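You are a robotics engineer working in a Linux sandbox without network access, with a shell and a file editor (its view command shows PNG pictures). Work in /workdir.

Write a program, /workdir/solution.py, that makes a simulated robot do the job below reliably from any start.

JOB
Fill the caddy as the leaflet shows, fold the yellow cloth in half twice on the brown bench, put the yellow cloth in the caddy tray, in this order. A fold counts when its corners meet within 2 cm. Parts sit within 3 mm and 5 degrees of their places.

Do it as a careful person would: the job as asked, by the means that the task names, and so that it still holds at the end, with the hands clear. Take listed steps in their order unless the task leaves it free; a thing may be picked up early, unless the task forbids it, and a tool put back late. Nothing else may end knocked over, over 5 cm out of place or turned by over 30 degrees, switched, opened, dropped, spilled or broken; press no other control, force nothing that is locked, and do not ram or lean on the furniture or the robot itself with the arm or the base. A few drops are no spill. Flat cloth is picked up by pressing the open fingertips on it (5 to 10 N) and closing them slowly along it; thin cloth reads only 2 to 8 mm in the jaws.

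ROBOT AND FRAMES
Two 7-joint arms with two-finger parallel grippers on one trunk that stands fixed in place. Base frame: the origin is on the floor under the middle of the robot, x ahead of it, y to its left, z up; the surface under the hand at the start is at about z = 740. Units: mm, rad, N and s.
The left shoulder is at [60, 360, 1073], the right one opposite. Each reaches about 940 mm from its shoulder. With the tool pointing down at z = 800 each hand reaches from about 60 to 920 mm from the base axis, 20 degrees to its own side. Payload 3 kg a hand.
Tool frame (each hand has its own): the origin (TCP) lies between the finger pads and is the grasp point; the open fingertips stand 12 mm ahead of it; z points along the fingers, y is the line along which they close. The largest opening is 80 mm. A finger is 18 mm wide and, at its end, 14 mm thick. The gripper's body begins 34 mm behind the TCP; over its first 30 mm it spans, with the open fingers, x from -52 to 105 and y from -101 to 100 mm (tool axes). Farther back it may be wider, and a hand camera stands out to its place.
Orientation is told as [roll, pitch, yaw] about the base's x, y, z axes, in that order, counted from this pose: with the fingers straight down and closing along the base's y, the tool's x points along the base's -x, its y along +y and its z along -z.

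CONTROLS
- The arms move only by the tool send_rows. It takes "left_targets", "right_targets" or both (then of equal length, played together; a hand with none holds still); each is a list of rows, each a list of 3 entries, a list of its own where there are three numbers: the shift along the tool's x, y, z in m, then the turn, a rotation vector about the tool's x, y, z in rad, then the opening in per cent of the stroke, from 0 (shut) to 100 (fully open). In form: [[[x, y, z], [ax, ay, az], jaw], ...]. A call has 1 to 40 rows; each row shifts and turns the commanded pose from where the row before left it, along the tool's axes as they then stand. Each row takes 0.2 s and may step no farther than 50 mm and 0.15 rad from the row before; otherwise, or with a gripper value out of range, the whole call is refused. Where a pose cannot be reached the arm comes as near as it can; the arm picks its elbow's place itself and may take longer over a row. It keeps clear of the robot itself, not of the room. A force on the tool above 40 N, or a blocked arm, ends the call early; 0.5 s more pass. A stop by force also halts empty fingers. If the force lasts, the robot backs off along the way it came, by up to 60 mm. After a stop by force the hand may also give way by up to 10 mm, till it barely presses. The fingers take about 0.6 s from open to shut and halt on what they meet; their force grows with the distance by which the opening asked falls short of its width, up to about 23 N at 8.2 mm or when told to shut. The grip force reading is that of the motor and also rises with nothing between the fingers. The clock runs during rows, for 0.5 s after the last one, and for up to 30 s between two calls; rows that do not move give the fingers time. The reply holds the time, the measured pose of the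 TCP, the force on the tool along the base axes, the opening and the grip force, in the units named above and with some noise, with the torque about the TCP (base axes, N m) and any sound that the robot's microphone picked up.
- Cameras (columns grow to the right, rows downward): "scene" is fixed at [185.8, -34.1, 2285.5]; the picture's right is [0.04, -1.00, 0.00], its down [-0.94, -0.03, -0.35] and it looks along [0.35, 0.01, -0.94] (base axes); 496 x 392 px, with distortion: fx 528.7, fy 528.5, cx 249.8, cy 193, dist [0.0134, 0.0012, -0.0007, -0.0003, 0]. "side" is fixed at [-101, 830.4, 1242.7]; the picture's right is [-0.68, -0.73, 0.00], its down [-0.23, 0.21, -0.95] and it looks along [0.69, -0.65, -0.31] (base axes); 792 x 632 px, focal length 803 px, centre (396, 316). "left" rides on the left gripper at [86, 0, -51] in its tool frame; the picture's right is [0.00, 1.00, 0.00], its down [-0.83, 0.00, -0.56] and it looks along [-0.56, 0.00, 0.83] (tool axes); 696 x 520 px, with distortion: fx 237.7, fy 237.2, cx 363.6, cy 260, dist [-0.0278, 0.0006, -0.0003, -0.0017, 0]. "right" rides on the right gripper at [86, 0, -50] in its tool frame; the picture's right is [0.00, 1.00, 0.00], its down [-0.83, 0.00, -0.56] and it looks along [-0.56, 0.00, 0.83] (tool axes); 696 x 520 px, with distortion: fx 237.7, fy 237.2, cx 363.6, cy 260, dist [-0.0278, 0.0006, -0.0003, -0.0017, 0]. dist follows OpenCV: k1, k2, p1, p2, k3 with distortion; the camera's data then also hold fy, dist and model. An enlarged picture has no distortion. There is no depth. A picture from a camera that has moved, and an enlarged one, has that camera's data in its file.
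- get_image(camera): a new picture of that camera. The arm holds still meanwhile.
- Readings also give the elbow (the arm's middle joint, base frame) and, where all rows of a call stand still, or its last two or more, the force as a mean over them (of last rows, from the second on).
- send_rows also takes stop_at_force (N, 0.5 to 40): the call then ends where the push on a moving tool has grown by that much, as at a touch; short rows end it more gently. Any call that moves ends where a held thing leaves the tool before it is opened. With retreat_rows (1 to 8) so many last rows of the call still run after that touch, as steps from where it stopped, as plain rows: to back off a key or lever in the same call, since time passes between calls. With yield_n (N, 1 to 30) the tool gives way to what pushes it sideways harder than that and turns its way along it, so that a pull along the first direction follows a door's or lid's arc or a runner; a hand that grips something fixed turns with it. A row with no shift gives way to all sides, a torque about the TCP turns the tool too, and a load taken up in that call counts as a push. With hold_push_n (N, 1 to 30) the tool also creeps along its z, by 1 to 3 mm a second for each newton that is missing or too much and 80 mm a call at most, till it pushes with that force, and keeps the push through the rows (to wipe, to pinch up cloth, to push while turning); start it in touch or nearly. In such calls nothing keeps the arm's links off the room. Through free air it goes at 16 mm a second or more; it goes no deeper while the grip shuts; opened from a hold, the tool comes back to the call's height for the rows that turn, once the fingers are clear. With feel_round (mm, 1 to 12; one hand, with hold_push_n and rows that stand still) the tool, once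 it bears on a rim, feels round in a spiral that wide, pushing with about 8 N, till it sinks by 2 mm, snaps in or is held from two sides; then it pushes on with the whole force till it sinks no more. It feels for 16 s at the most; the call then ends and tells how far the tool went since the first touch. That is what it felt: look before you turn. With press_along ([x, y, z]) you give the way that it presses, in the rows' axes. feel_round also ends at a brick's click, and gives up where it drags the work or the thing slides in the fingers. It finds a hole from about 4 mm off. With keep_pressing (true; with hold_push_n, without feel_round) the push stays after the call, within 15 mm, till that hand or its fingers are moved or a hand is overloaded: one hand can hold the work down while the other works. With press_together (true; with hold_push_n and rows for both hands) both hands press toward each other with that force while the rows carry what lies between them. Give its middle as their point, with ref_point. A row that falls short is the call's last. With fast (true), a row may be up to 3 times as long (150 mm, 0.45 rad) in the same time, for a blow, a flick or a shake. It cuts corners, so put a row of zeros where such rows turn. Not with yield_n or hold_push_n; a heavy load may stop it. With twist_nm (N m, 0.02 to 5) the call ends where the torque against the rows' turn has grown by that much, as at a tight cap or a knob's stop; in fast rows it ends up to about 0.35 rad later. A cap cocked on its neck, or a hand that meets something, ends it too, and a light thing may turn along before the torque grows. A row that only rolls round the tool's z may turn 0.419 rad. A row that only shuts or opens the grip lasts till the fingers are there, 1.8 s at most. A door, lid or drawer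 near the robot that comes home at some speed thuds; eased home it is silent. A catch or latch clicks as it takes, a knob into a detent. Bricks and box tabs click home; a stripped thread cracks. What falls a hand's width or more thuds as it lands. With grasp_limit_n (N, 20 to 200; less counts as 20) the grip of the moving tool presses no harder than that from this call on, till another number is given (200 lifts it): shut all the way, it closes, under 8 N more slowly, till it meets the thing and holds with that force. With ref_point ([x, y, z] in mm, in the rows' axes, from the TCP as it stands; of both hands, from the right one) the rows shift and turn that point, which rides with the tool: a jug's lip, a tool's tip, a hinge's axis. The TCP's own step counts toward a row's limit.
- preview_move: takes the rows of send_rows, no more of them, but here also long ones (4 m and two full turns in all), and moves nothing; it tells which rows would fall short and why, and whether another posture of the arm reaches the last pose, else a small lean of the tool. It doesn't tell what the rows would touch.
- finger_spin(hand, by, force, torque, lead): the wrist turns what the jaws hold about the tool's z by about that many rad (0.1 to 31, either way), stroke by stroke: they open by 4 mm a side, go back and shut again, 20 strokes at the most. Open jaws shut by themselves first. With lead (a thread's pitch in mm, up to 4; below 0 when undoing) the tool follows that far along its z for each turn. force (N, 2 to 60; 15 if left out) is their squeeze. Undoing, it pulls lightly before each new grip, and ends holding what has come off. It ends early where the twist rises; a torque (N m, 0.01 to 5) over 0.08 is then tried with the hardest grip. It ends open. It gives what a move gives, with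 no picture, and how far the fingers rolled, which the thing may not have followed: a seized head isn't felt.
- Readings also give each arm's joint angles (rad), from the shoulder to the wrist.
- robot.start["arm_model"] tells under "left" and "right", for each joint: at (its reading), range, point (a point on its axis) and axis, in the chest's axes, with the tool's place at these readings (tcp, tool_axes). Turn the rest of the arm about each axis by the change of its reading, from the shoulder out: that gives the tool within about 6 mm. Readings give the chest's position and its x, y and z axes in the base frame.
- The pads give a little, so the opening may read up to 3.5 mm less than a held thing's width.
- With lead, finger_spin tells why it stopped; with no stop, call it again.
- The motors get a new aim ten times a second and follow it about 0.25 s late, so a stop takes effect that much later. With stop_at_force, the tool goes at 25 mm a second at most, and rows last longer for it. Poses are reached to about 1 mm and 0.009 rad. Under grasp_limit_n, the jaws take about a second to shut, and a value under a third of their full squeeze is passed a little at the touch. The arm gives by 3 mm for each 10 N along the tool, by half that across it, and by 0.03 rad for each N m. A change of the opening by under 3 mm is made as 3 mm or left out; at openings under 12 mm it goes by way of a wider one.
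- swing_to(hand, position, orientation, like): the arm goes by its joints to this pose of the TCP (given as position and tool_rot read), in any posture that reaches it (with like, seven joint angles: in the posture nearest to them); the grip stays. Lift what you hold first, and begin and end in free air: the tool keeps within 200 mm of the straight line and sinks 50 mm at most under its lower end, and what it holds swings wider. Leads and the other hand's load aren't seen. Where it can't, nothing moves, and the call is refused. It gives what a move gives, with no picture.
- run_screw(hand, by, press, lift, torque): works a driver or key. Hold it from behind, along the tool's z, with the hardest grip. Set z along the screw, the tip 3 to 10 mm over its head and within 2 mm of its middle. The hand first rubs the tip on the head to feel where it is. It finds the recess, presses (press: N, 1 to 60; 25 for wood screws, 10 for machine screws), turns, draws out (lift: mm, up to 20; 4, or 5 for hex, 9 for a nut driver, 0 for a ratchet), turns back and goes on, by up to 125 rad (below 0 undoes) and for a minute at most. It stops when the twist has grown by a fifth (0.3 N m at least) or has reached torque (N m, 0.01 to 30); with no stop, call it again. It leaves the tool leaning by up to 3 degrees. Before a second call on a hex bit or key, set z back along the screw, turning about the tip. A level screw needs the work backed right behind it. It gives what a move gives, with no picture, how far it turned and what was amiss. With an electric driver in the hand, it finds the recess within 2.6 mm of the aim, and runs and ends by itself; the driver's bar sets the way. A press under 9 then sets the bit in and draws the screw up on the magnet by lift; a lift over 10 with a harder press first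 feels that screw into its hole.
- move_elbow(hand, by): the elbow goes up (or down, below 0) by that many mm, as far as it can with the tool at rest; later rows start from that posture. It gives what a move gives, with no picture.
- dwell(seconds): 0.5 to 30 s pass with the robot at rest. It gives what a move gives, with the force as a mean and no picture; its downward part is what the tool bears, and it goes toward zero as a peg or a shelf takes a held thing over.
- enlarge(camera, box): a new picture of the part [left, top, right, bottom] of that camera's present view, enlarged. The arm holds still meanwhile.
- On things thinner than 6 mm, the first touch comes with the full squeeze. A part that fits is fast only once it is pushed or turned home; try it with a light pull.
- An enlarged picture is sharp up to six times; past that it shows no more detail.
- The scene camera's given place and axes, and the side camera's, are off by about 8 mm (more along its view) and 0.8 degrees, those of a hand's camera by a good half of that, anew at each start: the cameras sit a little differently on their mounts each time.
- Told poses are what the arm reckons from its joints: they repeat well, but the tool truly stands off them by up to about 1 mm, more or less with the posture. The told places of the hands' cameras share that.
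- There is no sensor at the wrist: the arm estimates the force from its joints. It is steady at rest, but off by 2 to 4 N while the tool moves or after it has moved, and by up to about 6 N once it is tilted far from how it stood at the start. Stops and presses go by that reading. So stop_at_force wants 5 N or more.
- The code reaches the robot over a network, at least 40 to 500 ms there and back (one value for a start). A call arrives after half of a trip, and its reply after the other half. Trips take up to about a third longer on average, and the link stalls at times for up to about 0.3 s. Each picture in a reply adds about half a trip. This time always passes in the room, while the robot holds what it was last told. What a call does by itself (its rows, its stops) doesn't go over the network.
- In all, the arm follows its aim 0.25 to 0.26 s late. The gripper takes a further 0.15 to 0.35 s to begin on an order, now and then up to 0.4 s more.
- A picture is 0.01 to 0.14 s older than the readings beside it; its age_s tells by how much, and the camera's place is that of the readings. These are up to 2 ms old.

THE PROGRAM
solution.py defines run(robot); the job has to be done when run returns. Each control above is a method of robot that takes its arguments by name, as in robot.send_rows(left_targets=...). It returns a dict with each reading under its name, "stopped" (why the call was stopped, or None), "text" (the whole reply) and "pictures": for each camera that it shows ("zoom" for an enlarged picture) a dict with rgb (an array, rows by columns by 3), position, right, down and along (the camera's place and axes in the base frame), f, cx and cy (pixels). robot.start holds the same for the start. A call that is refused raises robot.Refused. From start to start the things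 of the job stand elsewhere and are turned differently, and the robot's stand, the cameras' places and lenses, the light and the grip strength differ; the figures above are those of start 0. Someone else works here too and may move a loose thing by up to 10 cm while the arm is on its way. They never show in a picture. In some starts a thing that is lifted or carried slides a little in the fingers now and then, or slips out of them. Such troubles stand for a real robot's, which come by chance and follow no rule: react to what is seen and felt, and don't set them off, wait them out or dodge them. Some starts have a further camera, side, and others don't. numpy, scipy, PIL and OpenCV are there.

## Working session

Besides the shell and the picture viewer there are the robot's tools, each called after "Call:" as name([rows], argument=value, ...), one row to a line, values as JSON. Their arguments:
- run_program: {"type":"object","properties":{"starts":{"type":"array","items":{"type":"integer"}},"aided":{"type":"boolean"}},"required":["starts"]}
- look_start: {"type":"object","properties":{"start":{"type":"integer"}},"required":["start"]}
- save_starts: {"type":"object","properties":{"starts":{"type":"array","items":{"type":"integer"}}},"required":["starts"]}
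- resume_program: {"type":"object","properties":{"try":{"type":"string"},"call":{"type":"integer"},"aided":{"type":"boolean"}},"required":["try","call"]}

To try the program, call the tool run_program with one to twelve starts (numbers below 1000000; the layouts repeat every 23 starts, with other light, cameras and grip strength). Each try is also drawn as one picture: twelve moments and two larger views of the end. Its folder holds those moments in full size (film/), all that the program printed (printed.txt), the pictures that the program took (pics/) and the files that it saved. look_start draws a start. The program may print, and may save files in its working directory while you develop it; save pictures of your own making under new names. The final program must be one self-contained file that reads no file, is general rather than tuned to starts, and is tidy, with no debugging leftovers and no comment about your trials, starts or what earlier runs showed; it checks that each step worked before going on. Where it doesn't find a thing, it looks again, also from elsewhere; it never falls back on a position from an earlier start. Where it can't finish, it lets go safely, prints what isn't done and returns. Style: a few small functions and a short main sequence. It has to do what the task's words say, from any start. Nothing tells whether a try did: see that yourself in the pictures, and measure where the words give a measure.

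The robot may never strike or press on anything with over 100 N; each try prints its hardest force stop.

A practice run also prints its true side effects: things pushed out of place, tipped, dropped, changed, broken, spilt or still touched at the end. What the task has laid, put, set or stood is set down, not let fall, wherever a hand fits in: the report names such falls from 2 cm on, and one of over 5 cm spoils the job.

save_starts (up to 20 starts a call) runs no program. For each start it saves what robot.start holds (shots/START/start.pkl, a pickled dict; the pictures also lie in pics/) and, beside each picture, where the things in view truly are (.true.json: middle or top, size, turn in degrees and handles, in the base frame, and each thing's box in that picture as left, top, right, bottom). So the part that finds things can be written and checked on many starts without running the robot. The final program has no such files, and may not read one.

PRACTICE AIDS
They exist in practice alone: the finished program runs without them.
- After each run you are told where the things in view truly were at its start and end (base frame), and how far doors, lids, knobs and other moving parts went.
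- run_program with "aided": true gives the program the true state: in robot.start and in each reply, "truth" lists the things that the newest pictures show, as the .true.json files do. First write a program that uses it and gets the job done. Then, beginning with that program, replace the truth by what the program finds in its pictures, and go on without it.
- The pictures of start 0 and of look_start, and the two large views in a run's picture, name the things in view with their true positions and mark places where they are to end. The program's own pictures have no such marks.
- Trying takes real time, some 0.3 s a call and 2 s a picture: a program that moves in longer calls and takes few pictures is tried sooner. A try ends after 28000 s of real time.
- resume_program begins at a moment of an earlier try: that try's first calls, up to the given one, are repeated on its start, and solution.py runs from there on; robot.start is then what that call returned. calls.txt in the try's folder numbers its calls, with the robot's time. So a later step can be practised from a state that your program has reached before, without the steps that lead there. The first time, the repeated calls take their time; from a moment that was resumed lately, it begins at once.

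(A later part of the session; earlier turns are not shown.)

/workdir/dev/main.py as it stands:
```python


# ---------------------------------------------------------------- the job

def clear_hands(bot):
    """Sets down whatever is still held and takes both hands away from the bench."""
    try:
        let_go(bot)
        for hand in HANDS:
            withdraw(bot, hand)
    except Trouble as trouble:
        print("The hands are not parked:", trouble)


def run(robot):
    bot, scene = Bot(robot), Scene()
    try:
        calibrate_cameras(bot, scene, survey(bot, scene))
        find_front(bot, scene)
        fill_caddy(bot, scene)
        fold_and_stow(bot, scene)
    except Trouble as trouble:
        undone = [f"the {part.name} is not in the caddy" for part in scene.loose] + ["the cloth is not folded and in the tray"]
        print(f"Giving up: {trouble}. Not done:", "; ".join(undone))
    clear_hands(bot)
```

View /workdir/dev/m.png

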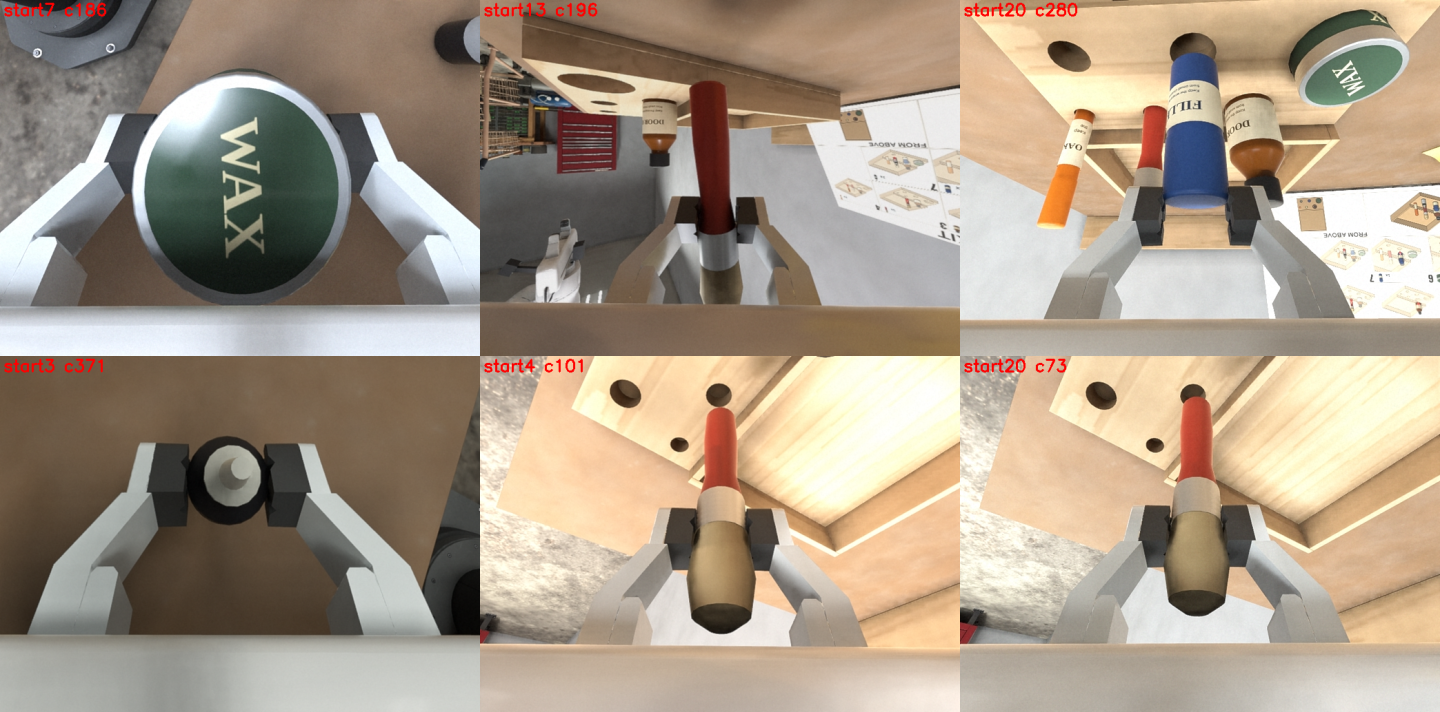

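```bash
cd /workdir; ls dev | head -100; wc -l dev/core.py dev/items.py dev/fill.py dev/cloth.py dev/main.py
```

```text
b.sh
ba.py
ba2.py
bundle.pkl
bundle0.pkl
c1.py
c10.py
c11.py
c12.py
c13.py
c14.py
c15.py
c16.py
c17.py
c18.py
c19.py
c2.py
c20.py
c3.py
c4.py
c5.py
c6.py
c7.py
c8.py
c9.py
chk.py
cloth.py
cloth_035.py
cloth_051.py
cloth_059.py
cloth_060.py
cloth_063.py
cloth_067.py
cloth_069.py
cloth_clip.py
core.py
core_064.py
core_069.py
dbg.py
e1.py
e2.py
e3.py
e4.py
f1.py
f2.py
f3.py
f4.py
f5.py
fill.py
fill_007.py
fill_064.py
fill_065.py
fill_067.py
fill_069.py
full.py
g1.py
g10.py
g11.py
g12.py
g2.py
g3.py
g4.py
g5.py
g8.py
g9.py
h1.py
h2.pkl
h2.py
h3.pkl
h3.py
h4.py
h5.py
h6.py
h7.py
items.py
items_007.py
items_064.py
items_065.py
k1.py
k2.py
k3.py
k5.py
kin.py
last.py
lg.sh
lv.py
m.png
m0.py
m1.py
main.py
mk.py
mleft.pkl
mont.py
ov.py
ov0.png
ov1.png
p1.py
p2.py
p3.py
quick.py
  328 dev/core.py
  347 dev/items.py
  614 dev/fill.py
  611 dev/cloth.py
   25 dev/main.py
 1925 total
```

```bash
cd /workdir; cat dev/fill.py
```

```text
# ---------------------------------------------------------------- what is where

PLAIN_POSTURE = [-0.4, -0.1, 0.0, 2.3, 0.0, 0.95, -0.4]


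class Scene:
    """The last seen places: the parts' feet and axes, the caddy, the bench's front edge, and points on the cloth and the leaflet."""

    def __init__(self):
        self.poses, self.seated = {}, []
        self.caddy, self.caddy_axes, self.front = None, LEVEL, None
        self.heap = self.leaflet = np.zeros((0, 3))
        self.doubtful = self.caddy_lost = False

    @property
    def loose(self):
        return [part for part in PARTS if part not in self.seated]

    @property
    def cloth(self):
        return np.median(self.heap, axis=0) if len(self.heap) else self.caddy + [0, 400, 0]

    @property
    def tray(self):
        return self.caddy + self.caddy_axes @ vec(60, 0, SEAT - BLOCK)

    def over_tray(self, points, margin=0):
        return (np.abs((points - self.tray) @ self.caddy_axes)[..., :2] < vec(102, 117) + margin).all(-1)

    def lane(self, x, span=290):
        """Where the middle of two hands this far apart is x beyond the bench's front edge, to the left of the caddy."""
        return vec(self.front + x, max(0, self.caddy[1] + 245 + span / 2), BENCH)

    def hole(self, part):
        return self.caddy + self.caddy_axes @ part.hole

    def seat(self, part):
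        return at(self.hole(part), SEAT)

    def caddy_balls(self):
        """Balls (x, y, z, radius) on the caddy's floor, its block and its tray's rim."""
        top = grid(np.linspace(-170, 170, 29), np.linspace(-125, 125, 22))
        block, inner = top[:, 0] < -55, (np.abs(top[:, :2] - (60, 0)) < (100, 115)).all(1)
        points = np.vstack([top + (SEAT - BLOCK) * UP, top[block], top[~block & ~inner] + 17 * UP])
        return as_balls(self.caddy + points @ self.caddy_axes.T, 0)

    def part_balls(self, without=None):
        poses = {**self.poses, **{part: (self.seat(part), LEVEL) for part in self.seated}}
        return [part.balls(*pose) for part, pose in poses.items() if part is not without]

    def obstacles(self, without=None):
        """Balls that fill the parts and the clutter."""
        return np.vstack(self.part_balls(without) + [as_balls(self.heap, -6), as_balls(self.leaflet, -6)])

    def fixtures(self):
        """Balls that fill all but the cloth."""
        return np.vstack(self.part_balls() + [self.caddy_balls(), as_balls(self.leaflet, 0)])


def as_balls(points, radius):
    return np.column_stack([points, np.full(len(points), radius)])


def yellow(view):
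    red, blue = view.tint[..., 0], view.tint[..., 1]
    return ((blue + 0.5 * red < -0.14) & (-0.22 < red) & (red < 0.03 - 0.12 * blue)).astype(np.float32)


def find_clutter(views):
    """Points on the heaped cloth and on the leaning leaflet."""
    ground = grid(np.arange(530, 1100, 12), np.arange(-900, 900, 12)) + BENCH * UP
    heap, leaflet = [np.zeros((0, 3))], [np.zeros((0, 3))]
    for view in views:
        cloth = cv2.erode(yellow(view), np.ones((3, 3)))
        near = ground[norm((ground - view.eye)[:, :2]) < 420]
        heap += [near[sample(cloth, view.pixels(near + 25 * UP)) > 0.5] + h * UP for h in (20, 50)]
        white = cv2.erode((likeness(view, "white") > 0.3).astype(np.float32), np.ones((5, 5)))
        sheet = ground[(sample(white, view.pixels(ground)) > 0.5) & (ground[:, 0] > 880) & (np.abs(ground[:, 1] - view.eye[1]) < 350)]
        if len(sheet) > 20:
            leaflet.append(sheet + 1.5 * (sheet[:, :1] - np.percentile(sheet[:, 0], 3)) * UP)
    return np.unique(np.vstack(heap), axis=0), np.unique(np.vstack(leaflet), axis=0)


def other(hand):
    return HANDS[hand == "left"]


def parked(hand):
    return vec(470, 540 * SIDE[hand], 1060), aim(), 80


def viewpoint(hand, target, yaw, height, back=0.0):
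    """A reachable pose from which the hand's camera has the target in the open part of its picture."""
    return *within_reach(hand, at(target, height) - back * ahead(yaw), aim(yaw)), 80


def go(bot, hand, *path, within=8, **options):
    """Moves one hand along a path while the other one stays out of the way."""
    paths = {hand: path}
    if norm(bot.pos(other(hand)) - parked(other(hand))[0]) > 20:
        paths[other(hand)] = [parked(other(hand))]
    stopped = bot.both(paths, **options)
    if stopped or norm(bot.pos(hand) - path[-1][0]) > within:
        log("SHORT", bot.pos(hand), path[-1][0], re.findall(r"\(row.*", bot.state["text"]))
        raise Trouble(f"the {hand} hand did not get there: {stopped}")


def rise(bot, hand, z=BENCH + 190):
    if bot.pos(hand)[2] < z - 5:
        bot.move(hand, (at(bot.pos(hand), z), None, None))


def unwind(bot, hands=HANDS):
    """Brings arms that have wound themselves toward their joints' limits back to their plain posture."""
    for hand in hands:
        if np.abs(bot.state[hand + "_joint angles"])[[2, 4]].max() > 1.1:
            log("UNWIND", hand, vec(*bot.state[hand + "_joint angles"]))
            if norm(bot.pos(hand) - parked(hand)[0]) > 80:
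                bot.move(hand, parked(hand))
            bot.swing(hand, *parked(hand)[:2], PLAIN_POSTURE)
            log("UNWOUND", hand, vec(*bot.state[hand + "_joint angles"]))


def look_from(bot, hand, pose):
    go(bot, hand, pose, pose, within=np.inf)
    return bot.look(hand)


def look_with_both(bot, poses):
    bot.both({h: [poses[h], poses[h]] for h in HANDS})
    return [bot.look(h) for h in HANDS]


def overviews(bot):
    """Pairs of views that together cover the bench."""
    for x, left, right, z in ((670, 380, -400, 1100), (600, 130, -200, 1130), (680, 560, -560, 1020), (720, 230, -170, 1000)):
        yield look_with_both(bot, {"left": (vec(x, left, z), aim(), 80), "right": (vec(x, right, z), aim(), 80)})


def survey(bot, scene):
    """Finds the standing parts, the caddy and the clutter, from more places if need be; returns the views."""
    views, found, caddy = [], {p: (None, -1.0) for p in PARTS}, (None, None, -1.0)
    for new in overviews(bot):
        views += new
        found = {p: max(found[p], scan_standing(p, new), key=lambda f: f[1]) for p in PARTS}
        caddy = max(caddy, scan_for_caddy(new, PARTS), key=lambda c: c[2])
        if len(views) > 2 and caddy[2] > SEEN and all(score > SEEN + 0.1 for _, score in found.values()):
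            break
    log("survey", len(views), {p.name: (f[0].round(), round(f[1], 2)) for p, f in found.items()}, caddy[0], caddy[2])
    if caddy[2] < SEEN:
        raise Trouble("the caddy was not found")
    scene.caddy, scene.caddy_axes = caddy[:2]
    scene.poses = {p: (foot, LEVEL) for p, (foot, score) in found.items() if score > SEEN}
    scene.heap, scene.leaflet = find_clutter(views)
    return views


def calibrate_cameras(bot, scene, views):
    """Views the parts and the holes from several sides, corrects the hand cameras' told places, and fits the caddy to its holes."""
    feet = {p: foot for p, (foot, _) in scene.poses.items()}
    targets = {"left": np.median(list(feet.values()), axis=0), "right": np.mean([scene.hole(p) for p in PARTS], 0)}
    for turned, height, back in ((1.0, 0, 30), (0.0, -30, 0), (-1.1, 0, 30)):
        views = views + look_with_both(bot, {
            h: viewpoint(h, targets[h], turned * SIDE[h], height + (975 if h == "left" else 930), back - 40 * (h == "right")) for h in HANDS})
    bot.mount, where = calibrate(views, {**feet, **{HOLE[p]: scene.hole(p) for p in PARTS}})
    scene.poses = {p: (where[p], LEVEL) for p in feet}
    seen, model = vec(*[where[HOLE[p]] for p in PARTS]), vec(*[p.hole for p in PARTS])
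    a, b = model - model.mean(0), seen - seen.mean(0)
    scene.caddy_axes = turn(np.arctan2(np.cross(a, b)[:, 2].sum(), (a * b).sum()) * UP)
    scene.caddy = seen.mean(0) - scene.caddy_axes @ model.mean(0)
    log("mount", bot.mount, scene.caddy, scene.caddy_axes[1, 0], {p.name: f[0].round(1) for p, f in scene.poses.items()})


def front_in(view):
    """The x at which the view shows the bench's brown giving way to the floor's grey, and how sharply."""
    xs = view.eye[0] + np.arange(-190, 0, 0.5)
    pixels = view.pixels(grid(xs, view.eye[1] + np.arange(-200, 60, 4)).reshape(len(xs), -1, 3) + BENCH * UP)
    warmth = np.clip(sample(view.tint[..., 0] - view.tint[..., 1], pixels), -0.4, 0)
    rise = np.median(gaussian_filter1d(warmth, 3, axis=0, order=1) * view.shows(pixels), 1)
    return xs[rise.argmax()], rise.max()


def find_front(bot, scene):
    """Measures the bench's front edge, to the left of the caddy."""
    for x, y in ((-120, 330), (-150, 420), (-80, 380)):
        scene.front, contrast = front_in(look_from(bot, "left", viewpoint("left", scene.caddy + [x, y, 0], -np.pi / 2, 980)))
        log("front", scene.front, contrast)
        if contrast > 0.008:
            return
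    raise Trouble("the bench's front edge was not found")


def look_for(bot, scene, part, views):
    """Finds a part wherever it has got to; unless it plainly stands, it is also looked at from close by."""
    inspected = []
    for _ in range(4):
        score, foot, axes = scan_for(part, views, scene.seat(part))
        middle = foot + part.height / 2 * axes[:, 2]
        log("SCAN", part.name, round(score, 2), middle.round(1), np.degrees([np.arctan2(axes[1, 2], axes[0, 2]), np.arccos(axes[2, 2])]).round(), tr(bot, part))
        if score > 0.3 and stands(foot, axes) or any(norm(middle - place) < 60 for place in inspected):
            break
        hand = HANDS[int(middle[1] < 0)]
        views += [look_from(bot, hand, viewpoint(hand, middle + [0, 60 * k, 0], bearing(hand, middle) - 0.5 * k, BENCH + 200)) for k in (-1, 1)]
        inspected.append(middle)
    if score > 0.05 and upright(axes) and norm(foot - scene.seat(part)) < 5:
        scene.seated.append(part)
    elif score > 0.05:
        scene.poses[part] = foot, axes


def take_stock(bot, scene):
    """Looks over the whole bench anew, and searches for what is no longer where it was."""
    unwind(bot)
    views = sum(overviews(bot), [])
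    if scene.caddy_lost:
        middle, axes, score = scan_for_caddy(views, scene.loose)
        if score < 0.15:
            raise Trouble("the caddy was not found")
        scene.caddy, scene.caddy_axes = middle, axes
    scene.heap, scene.leaflet = find_clutter(views)
    for part in scene.loose:
        score, foot, axes = judge(part, views, *scene.poses.pop(part)) if part in scene.poses else (0, None, None)
        log("stock", part.name, round(score, 2))
        if score > 0.25 and stands(foot, axes):
            scene.poses[part] = foot, axes
        else:
            look_for(bot, scene, part, views)
    scene.doubtful = scene.caddy_lost = False


# ---------------------------------------------------------------- choosing grips

# Boxes round the gripper's body, its camera and the wrist, in tool axes with y mirrored, and the corners that may meet the bench.
HULL = vec(((-52, 0, -110), (40, 103, -34)), ((40, 0, -110), (105, 26, -38)), ((100, 0, -115), (130, 26, -66)), ((-56, 0, -270), (56, 56, -100)))
KEEL = vec((-52, 0, -34), (105, 0, -38), (130, 0, -66))
TILTS = np.radians([0, 8, 15, 22, 28, 33, 37, 41, -12, -24, -34, -42])

# A hand grips a part at a height along it with the tool's axes here, and brings its foot to goal with the axes there.
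Plan = namedtuple("Plan", "merit hand height here goal there")


def clearance(position, axes, boxes, balls):
    q = (balls[:, :3] - position) @ axes
    q[:, 1] = np.abs(q[:, 1])
    return (norm(np.maximum(np.maximum(boxes[:, :1] - q, q - boxes[:, 1:]), 0)) - balls[:, 3]).min(initial=100)


def surroundings(scene, part, foot):
    """The balls near foot that the fingers have to keep clear of, and those for the rest of the hand."""
    things, caddy = (b[norm(b[:, :2] - foot[:2]) < 300] for b in (scene.obstacles(part), scene.caddy_balls()))
    return things if foot[2] == SEAT else np.vstack([things, caddy]), np.vstack([things, caddy])


def merit_of(hand, near, position, axes, opening):
    """About the mm of room that the hand has at this pose, less what it costs the arm."""
    reach, y = spare_reach(hand, position, axes), opening / 2
    if reach < 0 or abs(yaw_of(hand, axes) + 0.9 * SIDE[hand]) > 3.0:
        return -100.0
    fingers = vec(((-10, 0, -14), (10, y + 15, 12)), ((-12, 0, -34), (12, y + 40, -10)))
    keel = position + KEEL @ axes.T
    room = min(clearance(position, axes, fingers, near[0]), clearance(position, axes, HULL, near[1]),
               (keel[keel[:, 0] > 480, 2] - BENCH + 4).min(initial=30), 30)
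    return min(room, 9 + 0.25 * room) - 0.3 * max(0, 20 - reach) - 20 * (room < 1)


def best_axes(hand, near, position, tilt, opening):
    """(merit, axes) for the best yaw of a hand with this tilt."""
    choices = [(off, aim(bearing(hand, position) - SIDE[hand] * off, tilt)) for off in np.radians(np.arange(-90, 191, 10))]
    return max(((merit_of(hand, near, position, axes, opening) - 2.5 * abs(off) - 8 * abs(tilt * np.sin(off)), axes)
                for off, axes in choices), key=first)


def opening_for(part, height):
    return min(80, part.width(height) + 24)


def plans_to(scene, part, goal):
    """Plans to carry an upright part to the goal: one for each hand and tilt that may do."""
    foot = scene.poses[part][0]
    near_foot, near_goal = surroundings(scene, part, foot), surroundings(scene, part, goal)
    for hand, tilt in product(HANDS, TILTS):
        height = part.hold_at(tilt)
        end = at(goal, max(goal[2] + height, (BLOCK + 16) * (goal[2] == SEAT)))
        merit, there = best_axes(hand, near_goal, end, tilt, part.width(height) + 12)
        if merit > -15:
            merit_here, here = best_axes(hand, near_foot, foot + height * UP, tilt, opening_for(part, height))
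            merit = min(merit, merit_here) + 0.1 * max(merit, merit_here) - 7 * abs(tilt - 0.15) - 0.8 * (height - part.hold)
            yield Plan(merit + CHANCE.uniform(0, 0.5), hand, height, here, goal, there)


def free_spots(scene, part):
    """Free places on the bench that both hands reach, the best first."""
    spots = grid(scene.front + np.arange(55, 240, 20), np.arange(-240, 260, 20)) + BENCH * UP
    things = np.vstack([scene.obstacles(part), scene.caddy_balls()])
    room = norm(spots[:, None, :2] - things[:, :2]).min(1) - part.radius
    far = np.maximum(*[norm((spots - shoulder(h))[:, :2]) for h in HANDS])
    merit = np.minimum(room, 90) - 0.6 * np.maximum(far - 740, 0) - 0.02 * far - 1000 * (room < 25) - 0.7 * edge_risk(scene, spots)
    return spots[np.argsort(-merit)[:13:4]]


def edge_risk(scene, points):
    """How far the points lie within the strip from which a dropped part might roll off the bench."""
    return np.maximum(scene.front + 130 - points[:, 0], 0)


def can_follow(bot, hand, *poses):
    """Whether the arm could go down to each of the poses in turn."""
    way = [(position + lift * UP, axes, None) for position, axes, *_ in poses for lift in (90, 0, 90)]
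    return bot.reaches({hand: way[:-1], other(hand): [parked(other(hand))]})
< truncated lines 312-343 >
...aw_of("left", own)
    for hand, yaw, tilt in product(HANDS, np.arange(0, 6, np.pi / (1 + 2 * (abs(own[2, 2]) > 0.98))), np.radians([-42, -34, -20, 0, 14, 26, 33])):
        axes, found = aim(heading + yaw, tilt), []
        for height in part.grips():
            position = grip_point(part, foot, own, height)
            held = in_tool(position, axes, foot, own)
            if clearance(position, axes, HULL, as_balls(foot + part.points @ own.T, 0)) > 2:
                merit = merit_of(hand, near, position, axes, opening_for(part, height) - 6) + 20 * can_stand(held)
                found.append((merit - 3 * abs(tilt) - 0.04 * abs(height - part.height / 2) + CHANCE.uniform(0, 2), hand, height, position, axes, held))
        yield max(found, key=first, default=(-100.0,))


def settings(scene, part, hand, height, held):
    """(merit, foot, tool's pose) for setting a held part on a free spot: upright if the grip allows, else lying ready for a grip that does."""
    for spot in free_spots(scene, part):
        near = surroundings(scene, part, spot)
        for heading in np.radians(np.arange(0, 360, 30)):
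            own = leaning(heading, 0 if can_stand(held) else np.pi / 2)
            foot = spot if can_stand(held) else spot + part.radius * UP - part.height / 2 * own[:, 2]
            position, axes, _ = tool_pose(held, foot, own @ held[1].T)
            merit = merit_of(hand, near, position, axes, part.width(height) + 12)
            if not can_stand(held):
                merit = min(merit, merit_of(hand, near, grip_point(part, foot, own, part.hold), aim(heading, -0.73), 60))
                merit -= 2 * abs(yaw_of(hand, own) + 2.3 * SIDE[hand])
            yield merit - 2 * abs(yaw_of(hand, axes) + 1.4 * SIDE[hand]) + CHANCE.uniform(0, 2), foot, (position, axes, None)


def plan_fallen(bot, scene, part):
    """A plan that the arm can follow to stand a fallen part up, or at least to lay it where that can be done."""
    for merit, *lift in sorted(lifts(scene, part), key=first, reverse=True):
        if merit < -8:
            break
        hand, height, position, axes, held = lift
        log("lift", round(merit, 1), hand, height, np.degrees([yaw_of(hand, axes), np.arcsin(axes[2, 0] * -1)]).round(), can_stand(held))
        if can_follow(bot, hand, (position, axes)):
            for room, foot, pose in sorted(settings(scene, part, hand, height, held), key=first, reverse=True)[:16:2]:
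                if room > -8 and can_follow(bot, hand, (position, axes), pose):
                    return Plan(merit, hand, height, axes, foot, pose[1])


def next_carry(bot, scene, part):
    """The part to be carried next and the plan for it: this one, or else the neighbour that hems it in."""
    unwind(bot)
    foot = scene.poses[part][0]
    for mover in sorted(scene.poses, key=lambda p: norm(scene.poses[p][0] - foot))[:3]:
        plan = plan_standing(bot, scene, mover, mover is part) if upright(scene.poses[mover][1]) else plan_fallen(bot, scene, mover)
        if plan:
            return mover, plan
    raise Trouble(f"the {part.name} cannot be reached")


# ---------------------------------------------------------------- filling the caddy

HOVER = 42.0
DEV_PART = []


def refresh(scene, view):
    """Follows the standing parts that this view shows in a new place."""
    for part, (foot, axes) in list(scene.poses.items()):
        if stands(foot, axes) and view.shows(view.pixels(part.box(foot, margin=0))).mean() > 0.6 and search(part, view, foot, 9, 3)[1] < SEEN:
            found, score = search(part, view, foot, 120, 5)
            if score > SEEN + 0.1:
                log("MOVED", part.name, foot, found, score)
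                scene.poses[part] = search(part, view, found, 6)[0], axes


def spot(scene, part, view):
    """Measures a part from above, if it is still about where it was."""
    foot, axes = planned = scene.poses[part]
    refresh(scene, view)
    shifts = square(14, 1)
    scores = part.scores(view, foot, shifts, axes) * sharpness(part, view, foot, axes, shifts) ** 2
    log("spot", part.name, foot + shifts[scores.argmax()], round(scores.max(), 3), tr(BOT[0], part))
    if scene.poses[part] is not planned or scores.max() < (0.06 if stands(foot, axes) else 0.02):
        raise Trouble(f"the {part.name} has been moved")
    return fit_pose(part, [view], foot + shifts[scores.argmax()], axes, play_of(foot, axes) / 4)


def pick(bot, scene, part, plan):
    """Grips a part, measuring it on the way down. Returns its foot and axes in the tool's frame."""
    hand, axes = plan.hand, plan.here
    high = max(BENCH + 170, part.box(*scene.poses[part])[:, 2].max() + 35) + 60 * max(axes[2, 0], 0)
    hover = at(grip_point(part, *scene.poses[part], plan.height), high), axes, opening_for(part, plan.height)
    go(bot, hand, (at(bot.pos(hand), max(bot.pos(hand)[2], high)), None, None), hover, hover)
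    views = [bot.look(hand)]
    pose = spot(scene, part, views[0])
    for near in (False, True):
        point = grip_point(part, *pose, plan.height)
        point[2] = point[2] if near else max(point[2] + 36, part.box(*pose, 0)[:, 2].max() + 18)
        go(bot, hand, (at(point, bot.pos(hand)[2]), axes, None), *[(point, axes, None)] * 2, **{"stop_at_force": 8} if near else {})
        views.append(bot.look(hand, part.box(*pose)))
        pose = fit_pose(part, views, *pose, play_of(*pose))
        seen = sharpness(part, views[-1], *pose, np.zeros((1, 3)))[0]
        log("located", pose[0], round(seen, 2), tr(bot, part))
        if seen < (0.55 if stands(*pose) else 0.35):
            raise Trouble(f"the {part.name} has been moved")
    go(bot, hand, (grip_point(part, *pose, plan.height), axes, None))
    bot.grip(hand, 0)
    log("gripped", bot.gap(hand), bot.pos(hand) - pose[0], bot.force(hand), tr(bot, part))
    if abs(bot.gap(hand) - part.width(plan.height) + 1) > 4:
        raise Trouble(f"the {part.name} was missed")
    del scene.poses[part]
    return in_tool(bot.pos(hand), bot.rot(hand), *pose)


def in_tool(position, axes, foot, own):
    """A part's foot and axes in the tool's frame; its y is taken along the line on which the fingers close."""
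    along = axes.T @ own[:, 2]
    across = unit(np.cross([0, -np.copysign(1, along[0]), 0], along))
    return axes.T @ (foot - position), np.column_stack([across, np.cross(along, across), along])


def in_base(bot, hand, held):
    return bot.pos(hand) + bot.rot(hand) @ held[0], bot.rot(hand) @ held[1]


def tool_pose(held, foot, axes):
    """The tool's pose, with about the given axes, that has the held part at foot and exactly upright or level."""
    along = axes @ held[1][:, 2]
    axes = turn(np.cross(along, UP if along[2] > 0.7 else unit(at(along, 0)))) @ axes
    return foot - axes @ held[0], axes, None


def headroom(balls, part, held, position, axes):
    """The height at which the hand and the part pass well over everything here, even if the part slides down in the fingers."""
    balls, spine = balls[norm(balls[:, :2] - position[:2]) < 280], part.balls(position + axes @ held[0], axes @ held[1])[::3, :3]
    near = norm(balls[:, None, :2] - spine[:, :2]) < part.radius + balls[:, 3:] + 20
    z = position[2] + HOVER + 4 + (np.where(near, balls[:, 2:3] + balls[:, 3:], BENCH).max(0, initial=BENCH) - spine[:, 2]).max()
    while clearance(at(position, z), axes, HULL, balls) < 25:
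        z += 10
    return z


def carry_over(bot, scene, part, hand, held, goal, axes):
    """Carries the held part to a little above the goal, by the way on which a fall would do the least harm."""
    end, balls = tool_pose(held, goal + HOVER * UP, axes), np.vstack([scene.obstacles(), scene.caddy_balls()])
    shares = np.linspace(0, 1, int(norm(end[0] - bot.pos(hand)) / 25) + 6)
    line, turning = np.linspace(bot.pos(hand), end[0], len(shares)), blend(hand, bot.rot(hand), end[1], shares)
    routes = []
    for lane, pull in [(0, 0)] + [(scene.front + x, 1) for x in (70, 100, 130, 160, 200)]:
        way = line + np.outer(np.interp(shares, (0, 0.2, 0.85, 1), (0, pull, pull, 0)) * (lane - line[:, 0]), (1, 0, 0))
        way[:, 2] = maximum_filter1d([headroom(balls, part, held, *pose) for pose in zip(way, turning)], 3)
        risk = 40 + way[:, 2] - way[:, 2].min() + 1.2 * edge_risk(scene, way) + 80 * scene.over_tray(way, 20)
        routes.append((norm(np.diff(way, axis=0)) @ risk[1:], [(position, axes, None) for position, axes in zip(way, turning)]))
    routes = [route for _, route in sorted(routes, key=first)]
    route = next((route for route in routes if bot.reaches({hand: route[::3] + [end]})), routes[0])
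    log("carry", [r is route for r in routes].index(True), vec(*[r[0] for r in route[::4]]).round().astype(int).tolist())
    go(bot, hand, *route, end, end, step=30)


def look_at_held(bot, hand, part, held, also):
    """Measures how the part now sits in the fingers, in an enlarged view that includes the points also."""
    foot, axes = in_base(bot, hand, held)
    view = bot.look(hand, np.vstack([part.box(foot, axes), also]))
    slides = (grid([0], [-1, 0, 1]) @ axes.T - np.arange(-12, 40, 0.6)[:, None, None] * axes[:, 2]).reshape(-1, 3)
    found = []
    for pitch in np.radians(np.arange(-12, 12.1, 0.75)):
        turned = axes @ turn([0, pitch, 0])
        place = bot.pos(hand) + turned @ axes.T @ (foot - bot.pos(hand))
        scores = sharpness(part, view, place, turned, slides) - 0.5 * abs(pitch)
        found.append((scores.max(), place + slides[scores.argmax()], turned))
    new = fit_pose(part, [view], *max(found, key=first)[1:], vec(0.3, 1, 2, 0.006, 0.006))
    log("slide", round(max(found, key=first)[0], 2), axes.T @ (new[0] - foot), np.degrees(axes.T @ new[1][:, 2])[:2], new[0], tr(bot, part))
    return in_tool(bot.pos(hand), bot.rot(hand), *new), view


def find_hole(scene, part, whole, close):
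    """Measures the part's hole and updates the caddy's place, from two views above the hole; None if the caddy is gone."""
    shifts = square(12, 1.5)
    scores = sum(np.maximum(HOLE[p].scores(whole, scene.hole(p), shifts), 0) for p in scene.loose)
    if scores.max() > 0.1 * len(scene.loose) + 0.05:
        middle, scene.caddy_axes = fit_caddy([whole, close], scene.loose, scene.caddy + shifts[scores.argmax()], scene.caddy_axes)
        scene.caddy = at(middle, BLOCK)
        return fit_pose(HOLE[part], [close], middle + scene.caddy_axes @ part.hole)[0]


def lower(bot, hand, held, level, depth, axes, floor):
    """Lowers the held part's foot to the point level, and gently on by depth till it touches; the fingertips stay above floor.

    Returns how far below level it got."""
    for above in (16, 9, 4):
        bot.move(hand, tool_pose(held, level + above * UP, axes), step=14)
        log("near", (turn(-yaw_of(hand, axes) * UP) @ (in_base(bot, hand, held)[0] - level - above * UP)), [tr(bot, p) for p in DEV_PART])
    position, axes, _ = tool_pose(held, level - (depth + 2) * UP, axes)
    bot.move(hand, (at(position, max(position[2], floor - 12 * axes[2, 2] + 9 * abs(axes[2, 0]))), axes, None), step=1.6, stop_at_force=5)
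    return level[2] - in_base(bot, hand, held)[0][2]


def insert(bot, scene, part, hand, held, axes):
    """Lowers the held part into its hole; if it meets the rim, lifts it, looks and tries a little to one side."""
    carry_over(bot, scene, part, hand, held, scene.hole(part), axes)
    for nudge in ((0, 0), (0, 0), (-1.2, 0), (1.2, 0), (0, 1), (0, -1)):
        held, close = look_at_held(bot, hand, part, held, scene.hole(part) + (part.bore + 8) * circle(8))
        hole = find_hole(scene, part, bot.look(hand), close)
        if hole is None:
            scene.doubtful = scene.caddy_lost = True
            break
        depth = lower(bot, hand, held, hole + turn(yaw_of(hand, axes) * UP) @ at(nudge, 0), BLOCK - SEAT, axes, hole[2] + 2)
        log("INSERT", part.name, nudge, round(depth, 1), hole, bot.force(hand), tr(bot, part))
        if depth > 8:
            return True
        go(bot, hand, *[tool_pose(held, hole + HOVER * UP, axes)] * 2, step=25)
    return False


def set_down(bot, scene, part, hand, held, foot, axes):
    """Stands or lays the held part on the bench."""
    carry_over(bot, scene, part, hand, held, foot, axes)
    held, _ = look_at_held(bot, hand, part, held, bot.pos(hand))
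    lower(bot, hand, held, foot + 5 * UP, 10, axes, BENCH)
    scene.poses[part] = (foot, LEVEL) if foot[2] == BENCH else in_base(bot, hand, held)
    log("stand", tr(bot, part))


def carry(bot, scene, part, plan):
    """Takes a part to the plan's goal: its hole, or a place on the bench. A part that will not go in is stood on the bench again."""
    _, hand, height, _, goal, axes = plan
    DEV_PART[:] = [part]
    log("PLAN", part.name, np.round(plan[0], 1), hand, round(height), [np.degrees([yaw_of(hand, a), -np.arcsin(a[2, 0])]).round() for a in (plan.here, axes)], goal)
    held = pick(bot, scene, part, plan)
    if goal[2] == SEAT and not insert(bot, scene, part, hand, held, axes):
        goal = free_spots(scene, part)[0]
        axes = best_axes(hand, surroundings(scene, part, goal), goal + height * UP, -np.arcsin(axes[2, 0]), opening_for(part, height))[1]
    if goal[2] != SEAT:
        set_down(bot, scene, part, hand, held, goal, axes)
    bot.grip(hand, part.width(height) + 12)
    rise(bot, hand)
    log("left", tr(bot, part))
    if goal[2] == SEAT:
        score = search(part, bot.look(hand), scene.seat(part), 3, 1)[1]
        log("seated", round(score, 2))
        if score < SEEN / 2:
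            raise Trouble(f"the {part.name} is not seen in its hole")
        scene.seated.append(part)


def let_go(bot):
    """Sets down whatever the hands still hold, opens them and lifts them clear."""
    for hand in HANDS:
        if bot.jaw[hand] == 0 and bot.gap(hand) > 8:
            bot.move(hand, (at(bot.pos(hand), BENCH + 16), None, None), step=4, stop_at_force=5)
        bot.grip(hand, min(80, bot.gap(hand) + 20))
        rise(bot, hand)


def put_in(bot, scene, part):
    """Gets a part into its hole; after any trouble, everything is looked at anew."""
    searches = 0
    for _ in range(14):
        try:
            if scene.doubtful or part not in scene.poses:
                take_stock(bot, scene)
                searches = 0 if part in scene.poses else searches + 1
            if part in scene.poses:
                carry(bot, scene, *next_carry(bot, scene, part))
        except Trouble as trouble:
            log("TROUBLE", trouble, bot.gap("left"), bot.gap("right"), tr(bot, part))
            print("Trying again:", trouble)
            let_go(bot)
            log("TROUBLE", tr(bot, part))
            scene.doubtful = True
        if part in scene.seated:
            return
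        if searches > 1:
            raise Trouble(f"the {part.name} was not found")
    raise Trouble(f"the {part.name} could not be put in its place")


def fill_caddy(bot, scene):
    for part in PARTS:
        put_in(bot, scene, part)
```

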